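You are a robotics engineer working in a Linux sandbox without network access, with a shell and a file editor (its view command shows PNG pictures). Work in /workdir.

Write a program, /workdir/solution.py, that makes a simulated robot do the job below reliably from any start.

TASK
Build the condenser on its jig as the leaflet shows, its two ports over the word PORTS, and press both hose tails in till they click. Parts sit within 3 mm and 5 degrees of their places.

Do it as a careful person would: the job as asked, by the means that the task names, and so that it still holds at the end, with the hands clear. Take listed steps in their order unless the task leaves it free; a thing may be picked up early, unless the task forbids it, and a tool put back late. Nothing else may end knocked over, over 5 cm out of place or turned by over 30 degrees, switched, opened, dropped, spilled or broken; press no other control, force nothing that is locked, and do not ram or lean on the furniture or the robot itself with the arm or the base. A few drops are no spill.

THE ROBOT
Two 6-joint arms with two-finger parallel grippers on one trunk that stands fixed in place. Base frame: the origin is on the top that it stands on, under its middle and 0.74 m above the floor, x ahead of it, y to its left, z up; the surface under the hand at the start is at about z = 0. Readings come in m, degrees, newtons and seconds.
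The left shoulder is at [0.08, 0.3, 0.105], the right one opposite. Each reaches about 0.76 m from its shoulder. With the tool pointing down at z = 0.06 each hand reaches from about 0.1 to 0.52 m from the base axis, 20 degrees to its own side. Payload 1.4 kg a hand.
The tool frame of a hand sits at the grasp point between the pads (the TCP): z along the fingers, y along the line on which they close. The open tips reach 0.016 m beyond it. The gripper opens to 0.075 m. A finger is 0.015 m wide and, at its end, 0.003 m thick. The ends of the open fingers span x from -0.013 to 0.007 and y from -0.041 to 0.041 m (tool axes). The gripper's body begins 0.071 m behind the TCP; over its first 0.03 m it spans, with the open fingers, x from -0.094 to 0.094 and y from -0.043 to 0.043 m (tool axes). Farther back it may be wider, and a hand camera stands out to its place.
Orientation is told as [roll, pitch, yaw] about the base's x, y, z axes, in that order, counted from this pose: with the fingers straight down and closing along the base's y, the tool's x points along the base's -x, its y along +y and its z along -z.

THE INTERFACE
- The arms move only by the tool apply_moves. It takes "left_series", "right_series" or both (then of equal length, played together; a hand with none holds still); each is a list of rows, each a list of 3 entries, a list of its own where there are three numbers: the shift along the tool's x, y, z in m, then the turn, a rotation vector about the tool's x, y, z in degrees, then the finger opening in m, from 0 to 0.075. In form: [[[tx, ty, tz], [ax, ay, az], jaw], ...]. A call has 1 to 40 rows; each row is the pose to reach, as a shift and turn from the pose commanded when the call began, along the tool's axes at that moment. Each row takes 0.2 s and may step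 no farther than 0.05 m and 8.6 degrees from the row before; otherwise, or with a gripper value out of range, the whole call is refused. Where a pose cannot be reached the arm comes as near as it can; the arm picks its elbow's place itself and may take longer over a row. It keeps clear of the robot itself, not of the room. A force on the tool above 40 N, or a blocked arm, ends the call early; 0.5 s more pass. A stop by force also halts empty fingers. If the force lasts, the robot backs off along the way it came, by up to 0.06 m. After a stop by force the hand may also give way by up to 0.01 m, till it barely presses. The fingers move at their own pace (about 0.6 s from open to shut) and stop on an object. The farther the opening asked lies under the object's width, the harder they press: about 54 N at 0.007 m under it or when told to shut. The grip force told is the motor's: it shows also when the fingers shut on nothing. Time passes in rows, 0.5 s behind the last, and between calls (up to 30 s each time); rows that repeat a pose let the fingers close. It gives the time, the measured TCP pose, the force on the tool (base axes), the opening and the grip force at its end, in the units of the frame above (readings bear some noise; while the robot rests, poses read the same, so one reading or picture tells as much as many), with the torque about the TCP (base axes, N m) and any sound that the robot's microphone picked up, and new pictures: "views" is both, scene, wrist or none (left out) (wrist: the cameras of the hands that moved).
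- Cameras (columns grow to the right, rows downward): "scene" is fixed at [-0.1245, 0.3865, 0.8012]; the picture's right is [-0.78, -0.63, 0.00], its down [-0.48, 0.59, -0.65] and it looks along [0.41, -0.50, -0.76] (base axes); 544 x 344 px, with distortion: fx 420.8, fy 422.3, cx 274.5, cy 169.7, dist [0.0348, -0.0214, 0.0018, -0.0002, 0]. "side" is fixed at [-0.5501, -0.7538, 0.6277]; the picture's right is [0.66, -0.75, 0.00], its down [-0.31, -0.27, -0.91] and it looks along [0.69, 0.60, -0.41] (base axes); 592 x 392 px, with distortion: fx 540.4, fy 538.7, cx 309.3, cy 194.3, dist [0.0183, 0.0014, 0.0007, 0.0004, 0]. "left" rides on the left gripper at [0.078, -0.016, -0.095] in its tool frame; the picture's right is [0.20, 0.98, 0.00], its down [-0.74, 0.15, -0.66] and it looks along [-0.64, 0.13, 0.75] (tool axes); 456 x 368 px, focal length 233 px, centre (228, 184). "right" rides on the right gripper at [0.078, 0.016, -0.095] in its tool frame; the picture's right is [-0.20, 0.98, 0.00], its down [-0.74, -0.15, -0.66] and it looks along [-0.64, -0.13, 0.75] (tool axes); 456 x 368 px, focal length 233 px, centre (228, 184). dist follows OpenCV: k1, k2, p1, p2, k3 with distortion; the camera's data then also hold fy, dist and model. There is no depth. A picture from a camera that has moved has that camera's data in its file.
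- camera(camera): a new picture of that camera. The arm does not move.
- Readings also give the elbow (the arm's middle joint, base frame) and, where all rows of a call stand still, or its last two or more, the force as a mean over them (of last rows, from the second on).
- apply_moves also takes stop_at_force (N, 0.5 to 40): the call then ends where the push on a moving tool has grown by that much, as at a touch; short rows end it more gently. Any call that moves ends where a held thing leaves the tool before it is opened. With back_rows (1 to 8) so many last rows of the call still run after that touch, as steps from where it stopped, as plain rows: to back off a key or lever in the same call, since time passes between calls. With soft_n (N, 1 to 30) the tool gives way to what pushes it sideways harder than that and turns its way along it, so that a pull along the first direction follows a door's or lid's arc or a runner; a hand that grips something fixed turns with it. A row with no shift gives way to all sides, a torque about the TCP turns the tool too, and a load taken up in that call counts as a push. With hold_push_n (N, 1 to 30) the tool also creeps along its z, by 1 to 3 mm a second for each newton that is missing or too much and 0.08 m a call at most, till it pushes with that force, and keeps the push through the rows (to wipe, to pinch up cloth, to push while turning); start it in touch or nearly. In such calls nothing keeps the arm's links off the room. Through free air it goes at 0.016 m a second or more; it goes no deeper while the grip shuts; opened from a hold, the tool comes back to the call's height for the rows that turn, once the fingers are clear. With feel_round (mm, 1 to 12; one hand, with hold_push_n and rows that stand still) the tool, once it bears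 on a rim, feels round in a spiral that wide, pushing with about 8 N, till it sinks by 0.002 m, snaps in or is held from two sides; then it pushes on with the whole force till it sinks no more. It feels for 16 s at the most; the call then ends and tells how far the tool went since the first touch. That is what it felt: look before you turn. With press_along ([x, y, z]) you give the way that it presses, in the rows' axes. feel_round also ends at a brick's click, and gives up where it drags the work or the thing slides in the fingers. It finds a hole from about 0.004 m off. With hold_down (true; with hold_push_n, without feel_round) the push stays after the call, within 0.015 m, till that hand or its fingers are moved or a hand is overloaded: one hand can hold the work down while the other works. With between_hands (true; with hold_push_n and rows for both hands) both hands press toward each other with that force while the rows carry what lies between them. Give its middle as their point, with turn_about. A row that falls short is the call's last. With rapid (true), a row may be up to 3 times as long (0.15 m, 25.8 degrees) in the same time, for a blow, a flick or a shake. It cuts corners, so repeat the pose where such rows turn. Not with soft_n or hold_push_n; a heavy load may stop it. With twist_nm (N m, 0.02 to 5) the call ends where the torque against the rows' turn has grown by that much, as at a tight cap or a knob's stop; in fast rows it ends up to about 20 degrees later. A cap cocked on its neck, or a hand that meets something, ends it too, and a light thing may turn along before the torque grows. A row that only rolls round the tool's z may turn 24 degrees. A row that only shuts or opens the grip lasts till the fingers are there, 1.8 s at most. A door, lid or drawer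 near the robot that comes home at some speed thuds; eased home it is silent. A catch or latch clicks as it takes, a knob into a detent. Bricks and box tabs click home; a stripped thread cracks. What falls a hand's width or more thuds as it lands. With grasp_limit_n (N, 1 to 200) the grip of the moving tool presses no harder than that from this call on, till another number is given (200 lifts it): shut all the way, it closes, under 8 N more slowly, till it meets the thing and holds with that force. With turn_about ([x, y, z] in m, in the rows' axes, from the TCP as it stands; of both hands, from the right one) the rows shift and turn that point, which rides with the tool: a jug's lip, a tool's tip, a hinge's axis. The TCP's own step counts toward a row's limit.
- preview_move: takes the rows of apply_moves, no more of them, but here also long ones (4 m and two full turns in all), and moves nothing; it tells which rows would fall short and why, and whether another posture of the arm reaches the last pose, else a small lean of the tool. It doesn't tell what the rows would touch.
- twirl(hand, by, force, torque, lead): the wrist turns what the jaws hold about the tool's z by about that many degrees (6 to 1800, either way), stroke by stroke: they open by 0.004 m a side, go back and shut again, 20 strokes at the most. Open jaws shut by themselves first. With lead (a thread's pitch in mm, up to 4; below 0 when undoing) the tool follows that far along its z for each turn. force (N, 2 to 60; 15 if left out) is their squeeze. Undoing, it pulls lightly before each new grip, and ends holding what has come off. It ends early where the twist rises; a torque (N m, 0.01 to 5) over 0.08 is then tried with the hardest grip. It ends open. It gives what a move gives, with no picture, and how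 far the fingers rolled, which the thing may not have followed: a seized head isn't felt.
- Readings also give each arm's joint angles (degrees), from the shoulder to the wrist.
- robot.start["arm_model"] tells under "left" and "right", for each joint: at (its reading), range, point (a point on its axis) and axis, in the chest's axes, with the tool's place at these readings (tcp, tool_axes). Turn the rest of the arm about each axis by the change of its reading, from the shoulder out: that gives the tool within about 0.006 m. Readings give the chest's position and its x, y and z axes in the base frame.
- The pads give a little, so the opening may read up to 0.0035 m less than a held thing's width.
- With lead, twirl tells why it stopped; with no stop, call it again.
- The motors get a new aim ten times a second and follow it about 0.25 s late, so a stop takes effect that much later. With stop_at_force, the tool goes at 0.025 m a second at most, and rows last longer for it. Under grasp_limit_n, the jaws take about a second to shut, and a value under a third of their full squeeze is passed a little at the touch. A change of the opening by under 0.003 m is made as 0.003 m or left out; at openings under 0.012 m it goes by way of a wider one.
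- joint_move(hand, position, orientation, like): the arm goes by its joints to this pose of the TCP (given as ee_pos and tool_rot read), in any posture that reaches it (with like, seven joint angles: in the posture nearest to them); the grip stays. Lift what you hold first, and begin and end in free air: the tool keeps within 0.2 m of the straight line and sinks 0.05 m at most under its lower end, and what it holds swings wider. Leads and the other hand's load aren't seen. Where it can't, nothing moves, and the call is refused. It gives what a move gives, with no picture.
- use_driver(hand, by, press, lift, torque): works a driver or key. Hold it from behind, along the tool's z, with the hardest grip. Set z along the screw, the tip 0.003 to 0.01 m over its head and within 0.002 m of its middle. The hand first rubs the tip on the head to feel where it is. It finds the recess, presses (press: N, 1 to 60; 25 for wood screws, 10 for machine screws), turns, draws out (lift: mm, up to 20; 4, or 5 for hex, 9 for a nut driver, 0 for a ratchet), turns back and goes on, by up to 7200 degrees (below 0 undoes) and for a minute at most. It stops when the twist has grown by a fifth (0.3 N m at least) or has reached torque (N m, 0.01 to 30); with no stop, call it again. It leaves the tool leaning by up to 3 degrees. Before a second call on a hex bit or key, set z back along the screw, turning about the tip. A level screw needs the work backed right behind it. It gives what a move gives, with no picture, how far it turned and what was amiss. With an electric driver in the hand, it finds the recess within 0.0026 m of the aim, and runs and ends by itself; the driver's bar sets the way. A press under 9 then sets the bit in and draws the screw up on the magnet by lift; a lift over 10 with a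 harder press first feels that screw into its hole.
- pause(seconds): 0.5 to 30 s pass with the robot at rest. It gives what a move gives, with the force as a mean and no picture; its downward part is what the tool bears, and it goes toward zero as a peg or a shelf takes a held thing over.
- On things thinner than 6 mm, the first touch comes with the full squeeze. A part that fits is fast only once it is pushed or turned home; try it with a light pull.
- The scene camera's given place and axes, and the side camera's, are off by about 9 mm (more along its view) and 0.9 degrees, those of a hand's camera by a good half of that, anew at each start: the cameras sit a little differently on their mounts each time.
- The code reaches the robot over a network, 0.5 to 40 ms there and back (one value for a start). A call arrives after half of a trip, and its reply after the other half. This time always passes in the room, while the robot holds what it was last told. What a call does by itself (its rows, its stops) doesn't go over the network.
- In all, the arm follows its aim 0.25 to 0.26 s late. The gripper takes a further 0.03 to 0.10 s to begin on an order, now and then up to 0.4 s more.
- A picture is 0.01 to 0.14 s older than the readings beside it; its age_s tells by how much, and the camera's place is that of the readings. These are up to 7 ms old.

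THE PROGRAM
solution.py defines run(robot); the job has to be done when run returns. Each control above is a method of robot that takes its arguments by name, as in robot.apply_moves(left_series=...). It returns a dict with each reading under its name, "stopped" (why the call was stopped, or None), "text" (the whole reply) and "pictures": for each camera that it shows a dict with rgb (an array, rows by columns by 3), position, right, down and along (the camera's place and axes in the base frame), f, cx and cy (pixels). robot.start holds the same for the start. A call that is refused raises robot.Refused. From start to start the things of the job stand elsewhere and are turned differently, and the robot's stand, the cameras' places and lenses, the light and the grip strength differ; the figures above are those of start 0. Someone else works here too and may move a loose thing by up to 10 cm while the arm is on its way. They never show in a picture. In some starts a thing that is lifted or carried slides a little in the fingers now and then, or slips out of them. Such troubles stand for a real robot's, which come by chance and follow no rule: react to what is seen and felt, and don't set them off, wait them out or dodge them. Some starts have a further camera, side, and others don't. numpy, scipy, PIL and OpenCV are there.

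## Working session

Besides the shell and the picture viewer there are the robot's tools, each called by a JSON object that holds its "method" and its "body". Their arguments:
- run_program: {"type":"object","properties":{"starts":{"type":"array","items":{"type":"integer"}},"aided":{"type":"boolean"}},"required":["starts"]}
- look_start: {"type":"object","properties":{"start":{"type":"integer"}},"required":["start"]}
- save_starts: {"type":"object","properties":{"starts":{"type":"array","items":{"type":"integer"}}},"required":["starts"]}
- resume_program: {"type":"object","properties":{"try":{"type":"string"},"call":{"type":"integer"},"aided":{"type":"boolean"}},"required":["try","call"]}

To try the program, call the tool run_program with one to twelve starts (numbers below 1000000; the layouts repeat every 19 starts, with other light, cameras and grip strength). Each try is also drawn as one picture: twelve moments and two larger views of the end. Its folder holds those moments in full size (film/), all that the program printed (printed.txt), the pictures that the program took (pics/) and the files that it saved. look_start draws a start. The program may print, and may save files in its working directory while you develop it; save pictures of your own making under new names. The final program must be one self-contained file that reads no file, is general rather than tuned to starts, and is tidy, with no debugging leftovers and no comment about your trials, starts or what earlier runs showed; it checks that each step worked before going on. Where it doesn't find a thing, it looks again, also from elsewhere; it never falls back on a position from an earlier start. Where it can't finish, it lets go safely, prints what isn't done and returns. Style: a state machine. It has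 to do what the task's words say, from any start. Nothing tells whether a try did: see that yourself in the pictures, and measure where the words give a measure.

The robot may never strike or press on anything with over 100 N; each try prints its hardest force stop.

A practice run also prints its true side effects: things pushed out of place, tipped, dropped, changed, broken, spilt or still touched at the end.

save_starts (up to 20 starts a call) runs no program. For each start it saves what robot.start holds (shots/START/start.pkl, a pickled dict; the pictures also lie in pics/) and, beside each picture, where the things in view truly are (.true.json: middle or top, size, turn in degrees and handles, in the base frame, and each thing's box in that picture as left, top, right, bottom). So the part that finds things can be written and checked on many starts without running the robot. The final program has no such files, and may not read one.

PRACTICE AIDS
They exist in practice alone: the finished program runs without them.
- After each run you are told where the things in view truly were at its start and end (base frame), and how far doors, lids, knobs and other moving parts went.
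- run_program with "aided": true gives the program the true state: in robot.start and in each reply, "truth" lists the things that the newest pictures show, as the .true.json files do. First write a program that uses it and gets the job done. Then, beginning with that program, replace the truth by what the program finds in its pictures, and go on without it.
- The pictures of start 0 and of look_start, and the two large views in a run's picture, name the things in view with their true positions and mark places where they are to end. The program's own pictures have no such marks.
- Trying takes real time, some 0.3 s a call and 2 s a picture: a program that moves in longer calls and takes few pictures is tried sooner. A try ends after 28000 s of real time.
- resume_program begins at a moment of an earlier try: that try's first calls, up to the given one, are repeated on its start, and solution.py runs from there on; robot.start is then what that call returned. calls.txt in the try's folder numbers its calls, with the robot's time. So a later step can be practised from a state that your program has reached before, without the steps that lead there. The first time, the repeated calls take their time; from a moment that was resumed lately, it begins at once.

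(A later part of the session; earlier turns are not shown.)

```bash
cd /workdir && cat src/p3_arm.py src/p4_room.py
```

```text
# -------------------------------------------------------------------- arms

JOINTS = [0, 1, 3, 4, 5, 6]
OPEN = 0.075
ROLL_AXIS = np.array([-0.044, 0, 0])      # a point on the wrist's roll axis, tool frame
# A finger's sections: height along the tool, its back edge, its thickness.
FINGER = np.array([(16, -4, 3), (0, -17, 6), (-20, -40, 13), (-35, -61, 20),
                   (-45, -95, 24), (-56, -95, 25)]) * MM
# Masses (kg) of the links beyond the shoulder, and how the joints give (rad per N m).
LINK_MASSES = np.array([1.1, 0.7, 0.45, 0.4, 0.65])
JOINT_GIVE = np.array([0, 0.08, 0.05, 0.16, 0.62, 0.1]) * DEG
BASE_PLAY = 0.14 * DEG
FRICTION = np.array([0.3, 0.42, 0.65, 0.55, 0.38, 0.38]) * DEG      # how far each joint lags


def hand_solids(opening):
    """The gripper without its camera, in the tool frame."""
    solids = [Block.box((-0.094, 0.005), (-0.043, 0.043), (-0.082, -0.066))]
    for side, rack in ((1, (-0.04, 0.005)), (-1, (-0.094, -0.048))):
        pad = side * opening / 2
        for sections in zip(FINGER, FINGER[1:]):
            solids.append(Block([(x, pad + side * y, z) for z, back, thick in sections
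                                 for x in (back, 0.005) for y in (0, thick)]))
        solids.append(Block.box((-0.094, 0.005), (pad, pad + side * 0.025), (-0.066, -0.056)))
        solids.append(Block.box(rack, (pad, pad - side * 0.04), (-0.066, -0.056)))
    return solids


class Chain:
    """The ideal joints of one arm, as the start's arm model gives them."""

    def __init__(self, model, chest):
        self.home = np.array(model["at"])[JOINTS] * DEG
        self.limits = np.array(model["range"])[JOINTS] * DEG
        self.points = np.array(model["point"])[JOINTS] + chest
        self.axes = unit(np.array(model["axis"])[JOINTS])
        self.home_tool = pose(model["tcp"] + chest, squared(np.array(model["tool_axes"]).T))
        self.wrist = self.points[5] + self.axes[5] * ((self.points[4] - self.points[5]) @ self.axes[5])

    def links(self, q):
        """How each link has moved from its place at the start: (..., 6, 4, 4)."""
        axes = turn((q - self.home)[..., None] * self.axes)
        moves = pose(self.points - (axes @ self.points[..., None])[..., 0], axes)
        for joint in range(1, 6):
            moves[..., joint, :, :] = moves[..., joint - 1, :, :] @ moves[..., joint, :, :]
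        return moves

    def tool(self, q):
        return self.links(q)[..., 5, :, :] @ self.home_tool

    def hinges(self, q):
        """A point on each joint's axis, and the axis."""
        links = self.links(q)
        return ((links[..., :3, :3] @ self.points[..., None])[..., 0] + links[..., :3, 3],
                (links[..., :3, :3] @ self.axes[..., None])[..., 0])

    def solve(self, tool):
        """Joint angles for tool poses; NaN too far out, or with the wrist over the foot."""
        upright, pitch, _, _, yaw, roll = self.axes
        foot, shoulder, elbow, knuckle = self.points[:4]
        move = tool @ inverse(self.home_tool)
        wrist = carry(move, self.wrist)
        swing = angle_about(upright, self.wrist - foot, wrist - foot)
        unswing = turn(-np.multiply.outer(swing, upright))
        axes = unswing @ move[..., :3, :3]
        wrist = foot + (unswing @ (wrist - foot)[..., None])[..., 0]
        lever = pitch @ np.cross(yaw, roll)
        side = np.arcsin(np.clip(axes @ roll @ pitch / lever, -1, 1)) - np.arctan(pitch @ roll / lever)
        sideways = turn(np.multiply.outer(side, yaw))
        dip = angle_about(pitch, sideways @ roll, axes @ roll)
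        dipped = turn(np.multiply.outer(dip, pitch))
        twist = angle_about(roll, yaw, np.swapaxes(dipped @ sideways, -1, -2) @ axes @ yaw)
        reach = wrist - dipped @ (self.wrist - knuckle) - shoulder
        upper, fore = elbow - shoulder, knuckle - elbow
        cosine = (np.sum(reach ** 2, -1) - upper @ upper - fore @ fore) / (
            2 * np.linalg.norm(upper) * np.linalg.norm(fore))
        fold = np.arccos(np.clip(cosine, -1, 1)) - angle_about(pitch, upper, fore)
        lift = angle_about(pitch, upper + turn(np.multiply.outer(fold, pitch)) @ fore, reach)
        q = wrap(self.home + np.stack([swing, lift, fold, dip - lift - fold, side, twist], -1))
        steady = np.hypot(*np.moveaxis(wrist - foot, -1, 0)[:2]) > 0.045
        return np.where(((np.abs(cosine) < 1) & steady)[..., None], q, np.nan)

    def outreach(self, q):
        """How far the wrist stands out in front of the foot's axis."""
        return carry(self.links(q * (np.arange(6) > 0))[..., 5, :, :], self.wrist)[..., 0] - self.points[0, 0]

    def slack(self, q):
        """Distance to the nearest joint limit."""
        return np.nan_to_num(np.minimum(q - self.limits[:, 0], self.limits[:, 1] - q).min(-1), nan=-1)

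    def weight(self, q):
        """Torque of the arm's own weight on each joint."""
        points, axes = self.hinges(q)
        hand = carry(self.tool(q), np.array([-0.035, 0, -0.09]))
        centres = np.stack([points[..., 1:3, :].mean(-2), points[..., 2:4, :].mean(-2),
                            points[..., 4, :], points[..., 5, :], hand], -2)
        moments = np.cross(centres[..., None, :, :] - points[..., None, :], -9.81 * EZ)
        borne = LINK_MASSES * (np.arange(1, 6) >= np.arange(6)[:, None])
        return np.sum(np.sum(moments * borne[..., None], -2) * axes, -1)


class Arm:
    """One arm: where it truly is, what room it takes, and how it is driven.

    Joint angles q are always as the motors read them; poses are true ones."""

    def __init__(self, robot, side):
        self.robot, self.side = robot, side
        self.chain = Chain(robot.start["arm_model"][side], np.array(robot.start["chest position"]))
        self.base, self.zero, self.give, self.play = np.eye(4), np.zeros(6), JOINT_GIVE.copy(), 0.0
        self.q = self.chain.home.copy()
        self.note(robot.start)
        self.command, self.jaw, self.load = self.q.copy(), OPEN, None
        self.told_mount = inverse(self.chain.tool(self.q)) @ told_pose(robot.start["pictures"][side])
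        self.mount = self.told_mount.copy()
        self.shapes, self.other = {}, None

    # Where it is.

    def note(self, reply):
        def told(name):
            return reply[f"{self.side}_{name}"]
        axes = Rotation.from_euler("xyz", told("tool_rot"), degrees=True).as_matrix()
        q = self.chain.solve(pose(told("ee_pos"), axes @ np.diag([-1.0, 1, -1])))
        coarse = np.array(told("joint angles"))[JOINTS] * DEG
        q = q if np.all(np.abs(q - coarse) < 0.5 * DEG) else coarse
        self.play = np.clip(self.play - (q[0] - self.q[0]), -BASE_PLAY, BASE_PLAY)
        self.q, self.width, self.force = q, told("grip_width"), np.array(told("force"))
        self.reply = reply

    def bent(self, q):
        return q + self.zero + self.give * self.chain.weight(q)

    def true_joints(self):
        return self.bent(self.q) + self.play * np.eye(6)[0]

    @property
    def tool(self):
        return self.base @ self.chain.tool(self.true_joints())

    def solve(self, tool):
        """Readings that put the tool truly at these poses; NaN out of reach."""
        q = self.chain.solve(inverse(self.base) @ tool)
        guess = np.nan_to_num(q) - self.zero
        return q - (self.bent(guess) - guess)

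    # What room it takes.

    def shape(self, opening):
        """The hand's solids and points on them, in the tool frame."""
        key = round(opening * 500)
        if key not in self.shapes:
            solids = hand_solids(key / 500)
            lens = self.told_mount
            cube = Block.box((-0.013, 0.013), (-0.013, 0.013), (-0.024, 0.0))
            stalk = np.linspace(ROLL_AXIS - 0.103 * EZ, lens[:3, 3] - 0.01 * lens[:3, 2], 18)
            skin = np.concatenate([solid.skin for solid in solids]
                                  + [carry(lens, cube.skin), stalk + 5 * MM * EZ])
            skin = skin[np.unique((skin / (4 * MM)).round(), axis=0, return_index=True)[1]]
            self.shapes[key] = solids, skin
        return self.shapes[key]

    def hand(self):
        return Body("hand", self.shape(self.width)[0], self.tool)

    def balls(self, q):
        """Centres (..., n, 3) and radii of spheres that cover the arm up to the gripper."""
        q = self.bent(q)
        points, axes = self.chain.hinges(q)
        shoulder, elbow, knuckle, motor = np.moveaxis(points[..., 1:5, :], -2, 0)
        tool = self.chain.tool(q)
        wrist = carry(self.chain.links(q)[..., 5, :, :], self.chain.wrist)
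        bend = elbow + 0.05 * np.cross(unit(knuckle - elbow), axes[..., 2, :])
        balls = [(shoulder + k / 4 * (elbow - shoulder), 0.05) for k in range(5)]
        balls += [(bend + k / 5 * (knuckle - bend), 0.045) for k in range(6)]
        balls += [(wrist + 0.065 * unit(motor - wrist), 0.042), (wrist, 0.04)]
        balls += [(carry(tool, ROLL_AXIS + z * EZ), 0.035) for z in (-0.13, -0.1)]
        centres, radii = zip(*balls)
        return carry(self.base, np.stack(centres, -2)), np.array(radii)

    def cloud(self, q, opening, load):
        """Points (..., n, 3) on the hand and its load (a body in the tool frame)."""
        skin = self.shape(opening)[1]
        if load is not None:
            skin = np.concatenate([skin, load.skin()])
        return carry(self.base @ self.chain.tool(self.bent(q)), skin)

    # How it is driven.

    def drive(self, waypoints, **options):
        """Commands these joint angles, one a row; tells whether all were played."""
        for first in range(0, len(waypoints), 40):
            batch = np.asarray(waypoints[first:first + 40])
            steps = inverse(self.chain.tool(self.command)) @ self.chain.tool(batch)
            turns = Rotation.from_matrix(steps[:, :3, :3]).as_rotvec(degrees=True)
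            rows = [[step[:3, 3].tolist(), vector.tolist(), self.jaw] for step, vector in zip(steps, turns)]
            self.note(self.robot.apply_moves(**{self.side + "_series": rows}, **options))
            if self.reply["stopped"] or "hand out of reach" in self.reply["text"]:
                self.command = self.q.copy()
                return False
            self.command = batch[-1].copy()
        return True

    def sweep(self, goal):
        """Goes by the joints, easing in and out."""
        tools = self.chain.tool(np.linspace(self.command, goal, 21))
        steps = np.array([offset(b, a) for a, b in zip(tools, tools[1:])])
        rows = 20 * max(np.linalg.norm(steps[:, :3], axis=1).max() / 0.027,
                        np.linalg.norm(steps[:, 3:], axis=1).max() / (5 * DEG))
        ease = (1 - np.cos(np.linspace(0, np.pi, int(rows) + 3)[1:, None])) / 2
        if not self.drive(self.command + ease * (goal - self.command)):
            raise Trouble(f"the {self.side} arm was stopped on its way")

    def line(self, tool, pace):
        """Joint angles along the straight way from here to a pose, one a row."""
        start = self.tool
        step = offset(tool, start)
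        rows = int(max(np.linalg.norm(step[:3]) / pace, np.linalg.norm(step[3:]) / (4 * DEG))) + 1
        way = self.solve(nudged(start, np.linspace(0, 1, rows + 1)[1:, None] * step))
        if self.chain.slack(way).min() < 0.3 * DEG:
            raise Trouble(f"the {self.side} arm cannot reach")
        return way

    def glide(self, tool, pace=0.012, **options):
        """Goes straight to a pose; the command leads by the joints' friction."""
        way = self.line(tool, pace)
        moves = np.diff(way, axis=0, prepend=[self.q])
        lead, command = self.command - self.q, []
        for goal, move in zip(way, moves):
            blend = np.minimum(np.abs(move) / (0.25 * DEG), 1)
            lead = lead + blend * (np.sign(move) * FRICTION - lead)
            command.append(goal + lead)
        return self.drive(self.within_limits(command), **options)

    def within_limits(self, q):
        return np.clip(q, self.chain.limits[:, 0] + 0.3 * DEG, self.chain.limits[:, 1] - 0.3 * DEG)

    def settle(self, tool, near=0.7 * MM, tries=6):
        """Works against the joints' friction till the tool is at the pose."""
        goal = self.solve(tool)
        if self.chain.slack(goal) < 0:
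            raise Trouble(f"the {self.side} arm cannot reach")
        for _ in range(tries):
            miss = offset(tool, self.tool)
            if np.linalg.norm(miss[:3]) < near and np.linalg.norm(miss[3:]) < near / 0.1:
                break
            error = goal - self.q - self.play * np.eye(6)[0]
            lead = self.command - self.q
            idle = np.maximum(FRICTION - lead * np.sign(error), 0) * (np.abs(error) > 0.08 * DEG)
            push = np.clip(0.8 * error + 0.8 * idle * np.sign(error), -2 * DEG, 2 * DEG)
            command = self.q + np.clip(lead + push, -3 * DEG, 3 * DEG)
            self.drive([self.within_limits(command)] * 2)

    def grip(self, opening, **options):
        self.jaw = float(np.clip(opening, 0, OPEN))
        self.drive([self.command] * 5, **options)

    def look(self):
        """A picture taken at rest."""
        self.drive([self.command], views="wrist")
        return View(self, self.reply["pictures"][self.side])


def told_pose(picture):
    return pose(picture["position"], squared(np.c_[picture["right"], picture["down"], picture["along"]]))



# -------------------------------------------------------- room and routes

LEVERS = np.array([0.45, 0.45, 0.4, 0.25, 0.2, 0.13])     # m that the hand goes per rad
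MARGIN = 0.025
FAR_WALL = 0.75


def travel(a, b):
    return np.linalg.norm((a - b) * LEVERS, axis=-1)


def post(x, y, radius, height):
    return Body("post", [Lathe([(0, 0), (radius, 0), (radius, height), (0, height)])],
                pose((x, y, 0)))


def gaps(bodies, points):
    """Distance of each point from the nearest body; exact up to 0.08 m."""
    flat = points.reshape(-1, 3)
    gap = np.full(len(flat), 0.2)
    low, high = flat.min(0), flat.max(0)
    for body in bodies:
        skin = body.skin()
        least, most = skin.min(0) - 0.08, skin.max(0) + 0.08
        if np.all(least < high) and np.all(most > low):
            near = np.flatnonzero(np.all((flat > least) & (flat < most), axis=1))
            gap[near] = np.minimum(gap[near], body.gap(flat[near]))
    return gap.reshape(points.shape[:-1])


def apart(points, centres, radii):
    """Distance of each point from the nearest sphere."""
    squares = (np.sum(points ** 2, -1)[..., None] + np.sum(centres ** 2, -1)[..., None, :]
               - 2 * points @ np.swapaxes(centres, -1, -2))
    return (np.sqrt(np.maximum(squares, 0)) - radii).min(-1)


class Room:
    """What stands about, and ways for the arms between it."""

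    def __init__(self, arms):
        self.feet = [post(*arm.chain.points[0, :2], 0.055, 0.12) for arm in arms]
        self.fixed = [post(-0.02, 0, 0.06, 0.05), post(-0.02, 0, 0.03, 0.9)]
        self.things = []
        self.floor = 0.0      # the hands stay above it
        self.chance = np.random.default_rng(0)

    def clearance(self, arm, q, opening, load, ignore=(), other=True):
        """Least distance of an arm, its hand and its load from all else, for each q."""
        cloud = arm.cloud(q, opening, load)
        centres, radii = arm.balls(q)
        bodies = self.fixed + [thing for thing in self.things if thing not in ignore]
        found = [gaps(bodies + self.feet, cloud), cloud[..., 2] - self.floor, FAR_WALL - cloud[..., 0],
                 (np.minimum(gaps(bodies, centres), centres[..., 2]) - radii)[..., 1:],
                 apart(cloud[..., ::3, :], centres[..., :5, :], radii[:5]),
                 arm.chain.outreach(q)[..., None] - 0.02]
        if other:
            mate = arm.other
            its_cloud = mate.cloud(mate.q, mate.width, mate.load)
            its_balls = mate.balls(mate.q)
            found += [apart(cloud[..., ::3, :], *its_balls) - 0.015,
                      apart(centres, *its_balls) - radii - 0.015,
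                      apart(its_cloud[::3], centres, radii) - 0.015,
                      cKDTree(its_cloud).query(cloud[..., ::2, :], distance_upper_bound=0.08)[0] - 0.015]
        return np.min([gap.min(-1) for gap in found], axis=0)

    def route(self, arm, goal):
        """Joint angles to go through to the goal: the shortest free way in a random map."""
        ends = np.array([arm.q, goal])

        def clearance(q):
            return self.clearance(arm, q, max(arm.jaw, arm.width), arm.load)

        def free(q):
            eased = at_ends - 2 * MM + 0.2 * travel(q[:, None], ends)
            return clearance(q) >= np.minimum(eased.min(1), MARGIN)

        def passable(a, b):
            way = np.linspace(a, b, int(travel(a, b) / 0.012) + 3)[1:-1]
            return free(way[len(way) // 6::len(way) // 3 + 1]).all() and free(way).all()

        at_ends = clearance(ends)
        if passable(*ends):
            return ends[1:]
        for spread in (0.12, 0.3, 0.6):
            share = np.clip(self.chance.uniform(-0.4, 1.4, (150, 1)), 0, 1)
            nodes = ends[0] + share * (ends[1] - ends[0])
            nodes += self.chance.normal(size=nodes.shape) * self.chance.uniform(0.2, 1, share.shape) * spread
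            nodes[:, 1] -= self.chance.uniform(0, 2 * spread, len(nodes))
            nodes = nodes[arm.chain.slack(nodes) > 3 * DEG]
            nodes = np.r_[ends, nodes[free(nodes)]]
            cost, good = travel(nodes[:, None], nodes) + 0.05, set()
            for _ in range(120):
                before = dijkstra(cost, indices=1, return_predecessors=True)[1]
                if before[0] < 0:
                    break
                path = [0]
                while path[-1] != 1:
                    path.append(before[path[-1]])
                for leg in zip(path, path[1:]):
                    if leg not in good and not passable(*nodes[list(leg)]):
                        cost[leg] = cost[leg[::-1]] = 0
                        break
                    good.add(leg)
                else:
                    return nodes[path[1:]]
        raise Trouble(f"the {arm.side} arm has no free way")

    def go(self, arm, goal):
        for q in self.route(arm, goal):
            arm.sweep(q)


def vantages(arm, point, distances):
    """Joint angles from which a hand's camera has a point in the open part of its picture."""
    grid = np.meshgrid(np.arange(-180, 180, 15) * DEG, np.arange(5, 90, 10) * DEG,
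                       np.arange(-100, 101, 25) * DEG, distances, [-0.5, 0, 0.5])
    azimuth, tilt, roll, distance, aside = (values.ravel() for values in grid)
    sight = pointing(azimuth, tilt, roll + 90 * DEG)
    eye = sight @ spin(-aside, EY) @ spin(-0.4 + 0.3 * np.abs(aside), EX)
    eye[:, :3, 3] = point - distance[:, None] * sight[:, :3, 2]
    q = arm.solve(eye @ inverse(arm.mount))
    good = arm.chain.slack(q) > 3 * DEG
    return q[good], eye[good]
```

```bash
cd /workdir && cat src/p5_view.py src/p6_fit.py src/p7_find.py
```

```text
# ---------------------------------------------------------------- pictures

class View:
    """A hand camera's picture, with how both arms stood when it was taken."""

    def __init__(self, arm, picture):
        self.arm, self.rgb = arm, np.asarray(picture["rgb"])
        self.focal, self.centre = picture["f"], np.array([picture["cx"], picture["cy"]]) - 0.5
        self.q, self.play, self.width = arm.q.copy(), arm.play, arm.width
        self.told_mount = inverse(arm.chain.tool(arm.q)) @ told_pose(picture)
        self.stray = arm.play * np.eye(6)[0]      # of the joints from their calibration
        self.mate = arm.other.q.copy(), arm.other.width
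        self.locate()

    def locate(self):
        self.joints = self.arm.bent(self.q) + self.stray
        self.tool = self.arm.base @ self.arm.chain.tool(self.joints)
        self.eye = self.tool @ self.arm.mount

    def twists(self):
        """How the camera shifts and turns with each joint: 6 by 6."""
        points, axes = self.arm.chain.hinges(self.joints)
        points, axes = carry(self.arm.base, points), axes @ self.arm.base[:3, :3].T
        return np.c_[np.cross(axes, self.eye[:3, 3] - points), axes].T

    def project(self, points):
        """Pixels and depths of points."""
        local = (points - self.eye[:3, 3]) @ self.eye[:3, :3]
        depth = local[..., 2]
        return self.centre + self.focal * local[..., :2] / np.maximum(depth, 1e-3)[..., None], depth

    def rays(self, pixels):
        flat = (pixels - self.centre) / self.focal
        return unit(np.concatenate([flat, np.ones_like(flat[..., :1])], -1)) @ self.eye[:3, :3].T

    def paint(self, mask, corners):
        """Marks the convex hull of points in a mask."""
        pixels, depth = self.project(corners)
        if np.sum(depth > 0.01) > 2:
            pixels = np.clip(pixels[depth > 0.01], -4000, 4000).round().astype(np.int32)
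            cv2.fillConvexPoly(mask, cv2.convexHull(pixels), 1)

    def robot(self):
        """Both hands, and spheres that cover the other arm and its camera."""
        mate, (q, width) = self.arm.other, self.mate
        tool = mate.base @ mate.chain.tool(mate.bent(q))
        centres, radii = mate.balls(q)
        stalk = np.linspace(centres[-1], carry(tool, mate.mount[:3, 3]), 12)
        return ([Body("hand", self.arm.shape(self.width)[0], self.tool), Body("hand", mate.shape(width)[0], tool)],
                np.r_[centres, stalk], np.r_[radii, [0.009] * 11, 0.02])

    def robot_hit(self, rays):
        """How far along each ray the robot is met."""
        hands, centres, radii = self.robot()
        eye = self.eye[:3, 3]
        along = rays @ (centres - eye).T
        chord = along ** 2 - np.sum((centres - eye) ** 2, 1) + radii ** 2
        reach = np.where((chord > 0) & (along > 0), along - np.sqrt(np.abs(chord)), np.inf)
        return np.min([reach.min(1)] + [hand.hit(eye, rays) for hand in hands], axis=0)

    @cached_property
    def hidden(self):
        """Where the robot itself is in the picture."""
        hands, centres, radii = self.robot()
        mask = np.zeros(self.rgb.shape[:2], np.uint8)
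        for hand in hands:
            for solid in hand.solids:
                self.paint(mask, carry(hand.frame, solid.corners))
        for centre, radius in zip(centres, radii):
            self.paint(mask, centre + radius * BALL)
        return cv2.dilate(mask, np.ones((5, 5), np.uint8))

    def within(self, pixels, depth, border=2):
        corner = np.array(self.rgb.shape[1::-1]) - 1 - border
        return (depth > 0.03) & np.all((pixels >= border) & (pixels <= corner), axis=-1)

    @cached_property
    def colours(self):
        """Two channels: how much brighter (a logarithm) and how much warmer than the table."""
        rgb = cv2.GaussianBlur(self.rgb.astype(np.float32), (0, 0), 0.6)
        total = rgb.sum(2) + 45
        channels = np.dstack([np.log(total), (rgb[..., 0] - rgb[..., 2]) / total])
        pixels, depth = self.project(TABLE)
        column, row = pixels[self.within(pixels, depth)].round().astype(int).T
        table = channels[row, column][self.hidden[row, column] == 0]
        return channels - np.float32(np.percentile(table, 35, axis=0) if len(table) > 20 else (6, 0.03))

    @cached_property
    def slopes(self):
        """Slopes of both channels to the right, then downward."""
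        scaled = self.colours * np.array([1, 3], np.float32)
        return np.dstack([cv2.Scharr(scaled, cv2.CV_32F, *way, scale=1 / 32) for way in ((1, 0), (0, 1))])

    @cached_property
    def features(self):
        """Pixels and descriptors of the spots that stand out."""
        grey = cv2.cvtColor(self.rgb, cv2.COLOR_RGB2GRAY)
        free = 1 - cv2.dilate(self.hidden, np.ones((11, 11), np.uint8))
        sift = cv2.SIFT_create(900, 4, contrastThreshold=0.016, enable_precise_upscale=True)
        keys, marks = sift.detectAndCompute(grey, free)
        if len(keys) < 2:
            return np.zeros((0, 2)), np.zeros((0, 128), np.float32)
        return np.array([key.pt for key in keys]), np.sqrt(marks / marks.sum(1, keepdims=True))


TABLE = np.array(list(itertools.product(np.arange(0.04, 0.5, 0.02), np.arange(-0.55, 0.55, 0.02), [0])))
BALL = unit(np.array([p for p in itertools.product((-1, 0, 1), repeat=3) if any(p)], float))


# ------------------------------------------------------------- calibration

JOINT_SCATTER = np.array([0.1, 0.07, 0.07, 0.07, 0.07, 0.07]) * DEG
STRAY = 1.6 * JOINT_SCATTER


def matches(a, b, tolerance):
    """Pairs of features that look alike and whose rays meet within so many pixels."""
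    (here, marks), (there, others) = a.features, b.features
    if min(len(here), len(there)) < 10:
        return np.zeros((0, 2), int)
    rays, other_rays = a.rays(here), b.rays(there)
    base = unit(b.eye[:3, 3] - a.eye[:3, 3])
    skew = np.abs(unit(np.cross(base, rays)) @ other_rays.T) * a.focal
    meet = (skew < tolerance) & ((rays @ base)[:, None] > other_rays @ base - tolerance / a.focal)
    unlike = np.where(meet, 2 - 2 * marks @ others.T, 0.55)
    best, second = np.partition(unlike, 1, axis=1)[:, :2].T
    mate = unlike.argmin(1)
    good = np.flatnonzero((best < 0.6 * second) & (best < 0.25) & (unlike.argmin(0)[mate] == np.arange(len(here))))
    pairs = np.c_[good, mate[good]]
    if tolerance > 10:
        flat = [(view.features[0][index] - view.centre) / view.focal for view, index in zip((a, b), pairs.T)]
        agree = cv2.findEssentialMat(*flat, np.eye(3), cv2.USAC_MAGSAC, 0.999, 1 / a.focal)[1] if len(pairs) >= 10 else None
        pairs = pairs[:0] if agree is None or agree.sum() < 10 else pairs[agree.ravel() > 0]
    return pairs if len(pairs) >= 5 else pairs[:0]


def tracks(views, tolerance):
    """Spots of the room that several views show: view, spot and pixel of each sighting."""
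    pixels = [view.features[0] for view in views]
    first = np.cumsum([0] + [len(found) for found in pixels])
    links = [matches(views[a], views[b], tolerance) + first[[a, b]]
             for a, b in itertools.combinations(range(len(views)), 2)]
    links = np.concatenate(links)
    graph = sparse.coo_matrix((np.ones(len(links)), links.T), shape=(first[-1],) * 2)
    spot = connected_components(graph, directed=False)[1]
    seen_in = np.repeat(np.arange(len(views)), np.diff(first))
    sightings = np.bincount(spot)
    witnesses = np.bincount(np.unique(spot * len(views) + seen_in) // len(views))
    keep = ((witnesses >= 3) & (witnesses >= 0.8 * sightings))[spot]
    return seen_in[keep], np.unique(spot[keep], return_inverse=True)[1], np.concatenate(pixels)[keep]


def summed(index, values):
    total = np.zeros((index.max() + 1,) + values.shape[1:])
    np.add.at(total, index, values)
    return total


class Calibration:
    """Each arm's foot, joint zeros, camera mount and sag, with each view's stray."""

    def __init__(self, arms, views):
        self.arms, self.views = arms, views
        for arm in arms:
            told = np.array([view.told_mount for view in views if view.arm is arm])
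            arm.told_mount = pose(np.median(told[:, :3, 3], axis=0), squared(told[:, :3, :3].mean(0)))
        own = np.r_[[7 * MM] * 3, [0.7 * DEG] * 3, [1.8 * DEG] * 6, [5 * MM] * 3, [0.5 * DEG] * 3,
                    0.25 * JOINT_GIVE + 1e-6]
        self.spread = np.r_[np.tile(own, len(arms)), np.tile(JOINT_SCATTER, len(views))]
        self.values = np.zeros(len(self.spread))
        self.root = np.diag(self.spread)      # of the values' covariance
        self.plays = np.array([view.play * np.eye(6)[0] for view in views])
        self.move(0 * self.values)

    def move(self, step):
        self.values += self.root @ step
        shared, strays = np.split(self.values, [24 * len(self.arms)])
        for arm, (base, zero, mount, give) in zip(self.arms, shared.reshape(-1, 4, 6)):
            foot = pose(arm.chain.points[0])
            arm.base, arm.mount = nudged(foot, base) @ inverse(foot), nudged(arm.told_mount, mount)
            arm.zero, arm.give = zero.copy(), JOINT_GIVE + give
        for view, stray in zip(self.views, self.plays + strays.reshape(-1, 6)):
            view.stray = stray
            view.locate()

    def twists(self):
        """How each camera shifts and turns with a step."""
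        twists = np.zeros((len(self.views), 6, len(self.values)))
        for k, view in enumerate(self.views):
            arm, joints = view.arm, view.twists()
            own, stray = 24 * self.arms.index(arm), 24 * len(self.arms) + 6 * k
            twists[k, :, own:own + 24] = np.c_[about(np.eye(6), view.eye[:3, 3] - arm.chain.points[0]), joints,
                                               freedom(1, 1, view.tool[:3, :3]), joints * arm.chain.weight(view.q)]
            twists[k, :, stray:stray + 6] = joints
        return twists @ self.root

    def adjust(self):
        """Bundle adjustment on the room's texture; tells how many sightings agree in each view."""
        focal, centre, count = self.views[0].focal, self.views[0].centre, len(self.views)
        for step, tolerance in enumerate([30, 20, 12, 8, 5, 3, 2, 1.5, 1, 1, 2, 1.5, 1] + [0.7] * 6):
            if step in (0, 10):
                seen_in, spot, pixels = tracks(self.views, 3 if step else 60)
                if len(spot) < 100:
                    return np.zeros(count)
            eyes = np.array([view.eye for view in self.views])[seen_in]
            if step <= 10:
                rays = unit(np.einsum("nij,nj->ni", eyes[:, :3, :3], np.c_[(pixels - centre) / focal, 0 * spot + 1]))
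                across = np.eye(3) - rays[:, :, None] * rays[:, None]
                spots = np.linalg.solve(summed(spot, across) + 1e-9 * np.eye(3),
                                        summed(spot, across @ eyes[:, :3, 3:]))[..., 0]
            sight = spots[spot] - eyes[:, :3, 3]
            local = np.einsum("nji,nj->ni", eyes[:, :3, :3], sight)
            depth = np.maximum(local[:, 2:], 0.05)
            miss = centre + focal * local[:, :2] / depth - pixels
            size = np.linalg.norm(miss, axis=1)
            weight = (local[:, 2] > 0.05) / (tolerance ** 2 + size ** 2)
            by_local = focal / depth[..., None] * np.concatenate(
                [np.broadcast_to(np.eye(2), (len(spot), 2, 2)), -(local[:, :2] / depth)[..., None]], 2)
            by_spot = by_local @ np.swapaxes(eyes[:, :3, :3], 1, 2)
            slopes = np.concatenate([-by_spot, np.cross(by_spot, sight[:, None]), by_spot, miss[..., None]], 2)
            normal = np.swapaxes(slopes, 1, 2) @ slopes * weight[:, None, None]

            # The spots are eliminated, which leaves equations for the cameras alone.
            cameras, ties = np.zeros((count, 6, 10)), np.zeros((len(spots), count, 6, 3))
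            np.add.at(cameras, seen_in, normal[:, :6])
            np.add.at(ties, (spot, seen_in), normal[:, :6, 6:9])
            ties, own = ties.reshape(len(spots), -1, 3), summed(spot, normal[:, 6:9])
            loose = np.linalg.inv(own[:, :, 6:9] + 10 * np.eye(3))
            stiffness = block_diag(*cameras[:, :, :6]) - np.tensordot(ties @ loose, ties, ([0, 2], [0, 2]))
            pull = cameras[:, :, 9].ravel() - np.einsum("pij,pj->i", ties @ loose, own[:, :, 9])
            twists = self.twists().reshape(6 * count, -1)
            stiffness = twists.T @ stiffness @ twists + np.eye(len(self.values))
            change = -np.linalg.solve(stiffness, twists.T @ pull + self.values / self.spread)
            spots -= (loose @ (own[:, :, 9] + (twists @ change) @ ties)[..., None])[..., 0]
            self.move(change)
        self.root = self.root @ np.linalg.cholesky(np.linalg.inv(stiffness))
        return np.bincount(seen_in, size < 1, count)


class Strays:
    """Lets the joints of each view stand a little off their calibration."""

    def __init__(self, views, size=1.0):
        self.views, self.spread = views, size * STRAY

    def move(self, step):
        for view, stray in zip(self.views, step.reshape(-1, 6)):
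            view.stray = view.stray + self.spread * stray
            view.locate()

    def twists(self):
        return block_diag(*(view.twists() * self.spread for view in self.views)).reshape(len(self.views), 6, -1)


# --------------------------------------------------------- fitting outlines

def sampled(image, pixels):
    return cv2.remap(image, pixels.astype(np.float32), None, cv2.INTER_LINEAR, borderMode=cv2.BORDER_REPLICATE)


def visible_outline(view, body, scene):
    """Points of a body's outline that a view can show, their pixels and normals,
    and on which side of each the colour should be warmer."""
    eye = view.eye[:3, 3]
    points, tangents = body.outline(eye, 2.5 * np.linalg.norm(body.place - eye) / view.focal)
    pixels, depth = view.project(points)
    along = view.project(points + 0.1 * MM * tangents)[0] - pixels
    keep = view.within(pixels, depth, 3) & (np.linalg.norm(along, axis=1) > 0.03 * MM * view.focal / np.abs(depth))
    points, pixels, normals = points[keep], pixels[keep], unit(along[keep]) @ [[0, 1], [-1, 0]]
    if len(points) == 0:
        return points, pixels, normals, np.zeros(0)
    rays = view.rays(pixels + np.array([0, -1.5, 1.5])[:, None, None] * normals).reshape(-1, 3)
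    others = [other for other in scene if other is not body]
    hits = np.array([thing.hit(eye, rays) for thing in [body] + others] + [view.robot_hit(rays)])
    hits = hits.reshape(len(hits), 3, -1)
    distance = np.linalg.norm(points - eye, axis=1)
    keep = (hits[0, 0] > distance - 1.2 * MM) & (hits[1:, 0].min(0) > distance - 0.5 * MM)
    keep &= hits[1:, 1:].min((0, 1)) > np.minimum(hits[0, 1:].min(0), distance) - 4 * MM
    keep &= points[:, 2] > -1 * MM
    warm = np.array([thing.kind in COLOURED for thing in [body] + others] + [False])
    warm = (warm[hits.argmin(0)] & np.isfinite(hits.min(0))).astype(float)
    return points[keep], pixels[keep], normals[keep], (warm[2] - warm[1])[keep]


def edges_near(view, pixels, normals, warmer, reach):
    """The clearest edges along each normal: how far off (pixels), and how clear (0 to 1)."""
    steps = np.arange(-reach - 1, reach + 1.1, 0.5)
    slopes = sampled(view.slopes, pixels[:, None] + steps[:, None] * normals[:, None])
    across = slopes[..., :2] * normals[:, None, :1] + slopes[..., 2:] * normals[:, None, 1:]
    power = np.sum(across ** 2, -1)
    size = np.sqrt(power)
    clear = power / (power + 0.035 ** 2) * (power / (np.sum(slopes ** 2, -1) + 1e-9)) ** 2
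    agrees = np.clip(0.55 + across[..., 1] * warmer[:, None] / 0.08, 0.25, 1)
    clear *= np.where(warmer[:, None] != 0, agrees, 0.7)
    before, here, after = size[:, :-2], size[:, 1:-1], size[:, 2:]
    clear = clear[:, 1:-1] * ((here >= before) & (here > after))
    offsets = steps[1:-1] + 0.25 * np.clip((after - before) / np.maximum(2 * here - before - after, 1e-9), -1, 1)
    best = np.argsort(-clear, axis=1)[:, :5]
    return np.take_along_axis(offsets, best, 1), np.take_along_axis(clear, best, 1)


class Fit:
    """Moves loose bodies, and the views of a rig a little, till the outlines lie on edges.

    loose maps bodies to their freedom; marks are bodies that are known and steady
    the views; scene is all that may hide something; a body in riders moves with
    the hand of the view that it maps to."""

    def __init__(self, rig, loose, marks=(), scene=(), riders=None):
        self.rig, self.views, self.loose, self.riders = rig, rig.views, loose, riders or {}
        self.bodies = list(loose) + list(marks)
        self.scene = self.bodies + [body for body in scene if body not in self.bodies]
        self.first = 6 * len(loose)      # of the rig's unknowns
        self.moved = np.zeros(self.first + rig.twists().shape[2])

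    def sight(self, reach):
        """Finds the edges near all outlines, and how each unknown moves the outlines."""
        found, cameras = [], self.rig.twists()
        for v, view in enumerate(self.views):
            for b, body in enumerate(self.bodies):
                points, pixels, normals, warmer = visible_outline(view, body, self.scene)
                if len(points) < 4:
                    continue
                sight = points - view.eye[:3, 3]
                depth = sight @ view.eye[:3, 2]
                slant = np.sum(normals * (pixels - view.centre), 1) / view.focal
                push = np.c_[normals, -slant] @ view.eye[:3, :3].T * (view.focal / depth)[:, None]
                by_twist = np.c_[push, np.cross(points - body.place, push)]
                twists = np.zeros((6, len(self.moved)))
                twists[:, self.first:] -= about(cameras[v], body.place - view.eye[:3, 3])
                if body in self.loose:
                    twists[:, 6 * b:6 * b + 6] = self.loose[body]
                if body in self.riders:
                    rider = self.riders[body]
                    twists[:, self.first:] += about(cameras[self.views.index(rider)], body.place - rider.eye[:3, 3])
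                found.append((by_twist @ twists, *edges_near(view, pixels, normals, warmer, reach),
                              np.tile([b, v], (len(points), 1))))
        found.append((np.zeros((0, len(self.moved))), np.zeros((0, 5)), np.zeros((0, 5)), np.zeros((0, 2), int)))
        self.slope, self.offsets, self.clear, self.source = map(np.concatenate, zip(*found))
        self.step = np.zeros(len(self.moved))

    def likeness(self, shifts, blur):
        misses = self.offsets - shifts[..., None]
        return misses, self.clear * np.exp(-0.5 * (misses / blur) ** 2)

    def search(self, unknowns, reach, blur=1.2):
        """Tries many values of some unknowns and keeps the best."""
        rows = np.flatnonzero(np.abs(self.slope[:, unknowns]).max(1, initial=0) > 0.2)
        rows = rows[::len(rows) // 500 + 1]
        if len(rows) == 0:
            return
        grid = np.arange(-reach - 2, reach + 2.1, 0.5)
        table = (self.clear[rows, None] * np.exp(-0.5 * ((self.offsets[rows, None] - grid[:, None]) / blur) ** 2)).max(2)
        table[:, [0, -1]] = 0
        chance = np.random.default_rng(0)
        best = self.step[None, unknowns]
        base = self.slope[rows] @ self.step - self.slope[rows][:, unknowns] @ best[0]
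        for spread in (1.2, 0.4, 0.2, 0.1):
            tries = np.r_[best, best[chance.integers(len(best), size=1200)]
                          + spread * chance.normal(size=(1200, best.shape[1]))]
            index = np.clip((base + tries @ self.slope[rows][:, unknowns].T - grid[0]) * 2 + 0.5, 0, len(grid) - 1)
            score = table[np.arange(len(rows)), index.astype(int)].sum(1)
            score -= 0.004 * len(rows) * np.sum((self.moved[unknowns] + tries) ** 2, 1)
            best = tries[np.argsort(-score)[:20]]
        self.step[unknowns] = best[0]

    def refine(self, blurs):
        for blur in blurs:
            misses, like = self.likeness(self.slope @ self.step, blur)
            share = like / (like.sum(1, keepdims=True) + 0.15)
            weight = 0.3 / max(blur, 0.5) ** 2
            stiffness = weight * (self.slope.T * share.sum(1)) @ self.slope + np.eye(len(self.step))
            self.step += np.linalg.solve(stiffness, weight * (share * misses).sum(1) @ self.slope - self.moved - self.step)
        self.doubt = np.linalg.inv(stiffness)
        self.hits = self.likeness(self.slope @ self.step, 0.7)[1].max(1)
        for (body, twists), step in zip(self.loose.items(), self.step.reshape(-1, 6)):
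            body.frame = nudged(body.frame, twists @ step)
        grips = {body: inverse(view.tool) @ body.frame for body, view in self.riders.items()}
        self.rig.move(self.step[self.first:])
        for body, grip in grips.items():
            body.frame = self.riders[body].tool @ grip
        self.moved += self.step

    def run(self, reach=10):
        self.sight(reach)
        for b in range(len(self.loose)):
            self.search(np.arange(6 * b, 6 * b + 6), reach)
        self.refine([1.5, 1.2, 1, 1, 0.8, 0.8])
        self.sight(3)
        self.refine([1, 0.8, 0.7, 0.6, 0.5, 0.5, 0.5])
        return self

    def support(self, body, view=None):
        """The share of a body's outline that lies on edges, and the number of its points."""
        rows = self.source[:, 0] == self.bodies.index(body)
        if view is not None:
            rows &= self.source[:, 1] == self.views.index(view)
        return self.hits[rows].sum() / max(rows.sum(), 1), rows.sum()


# ---------------------------------------------------------- finding things

CELL = 4 * MM
LEVELS = mm(9, 24, 44, 60, 90, 120)


class Map:
    """How warm the views agree that the room over the table is, and how bright the table."""

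    def __init__(self, views):
        self.xs, self.ys = np.arange(-0.04, 0.72, CELL), np.arange(-0.64, 0.56, CELL)
        self.warm = []
        for level in LEVELS:
            points = np.dstack(np.meshgrid(self.xs, self.ys, level, indexing="ij"))
            colours, shown = [], []
            for view in views:
                pixels, depth = view.project(points)
                colours.append(sampled(view.colours, pixels))
                shown.append(view.within(pixels, depth) & (sampled(view.hidden, pixels) == 0))
            colours, shown = np.array(colours), np.array(shown)
            warm = np.clip((colours[..., 1] - 0.03) / 0.07, 0, 1)
            self.warm.append(((warm * shown).sum(0) / (shown.sum(0) + 0.3)) ** 2)
            if level == LEVELS[0]:
                self.light = [(np.clip(colours[..., 0], -0.4, 0.6) * shown).sum(0) / (shown.sum(0) + 0.3)]

    def peaks(self, layers, stencil, size, yaws):
        """Frames where a stencil (+1, 0 or -1 for points in its frame) matches, best first."""
        span = np.arange(-round(size / CELL), round(size / CELL) + 1) * CELL
        points = np.stack(np.meshgrid(span, span, LEVELS[:len(layers)], indexing="ij"), -1)
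        scores = []
        for yaw in yaws:
            signs = stencil(carry(spin(-yaw), points))
            weights = (signs > 0) / np.sum(signs > 0) - (signs < 0) / np.sum(signs < 0)
            scores.append(sum(cv2.filter2D(layer, -1, weights[..., k]) for k, layer in enumerate(layers)))
        best, yaw = np.max(scores, axis=0), np.argmax(scores, axis=0)
        cells = np.argwhere((best == ndimage.maximum_filter(best, 7)) & (best > 0.15))
        return [(best[i, j], pose((self.xs[i], self.ys[j], 0)) @ spin(yaws[yaw[i, j]]))
                for i, j in sorted(cells, key=lambda cell: -best[tuple(cell)])]

    def guesses(self, kind, rest=np.eye(4)):
        """Likely places of a kind of thing that rests in a certain way."""
        body = part(kind, rest)
        size = np.linalg.norm(body.skin()[:, :2], axis=1).max() + 20 * MM

        def solid(points):
            gap = body.gap(points)
            return (gap < -1 * MM) * 1.0 - ((gap > 6 * MM) & (gap < 20 * MM))

        def label(points):
            off = np.abs(points[..., :2] - LABEL[:2]) - LABEL[2:]
            return (off.max(-1) < -1 * MM) * 1.0 - ((off.max(-1) > 3 * MM) & (np.abs(points[..., :2]).max(-1) < 0.06))

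        def foot(points):
            gap = body.gap(points)
            return ((gap < -2 * MM) * 1.0 - ((gap > 4 * MM) & (gap < 20 * MM))) * (points[..., 0] < -0.07)

        if kind == "jig":
            found = self.peaks(self.light, label, size, np.arange(0, 360, 10) * DEG)
        elif kind == "leaflet":
            found = self.peaks(self.light, foot, size, np.arange(-30, 31, 3) * DEG)
        else:
            round_ = kind in ("tube", "collar", "cone") and rest[2, 2] > 0.9
            found = self.peaks(self.warm, solid, size, np.arange(0, 1 if round_ else 360, 10) * DEG)
        return [(score, part(kind, frame @ rest)) for score, frame in found]
```

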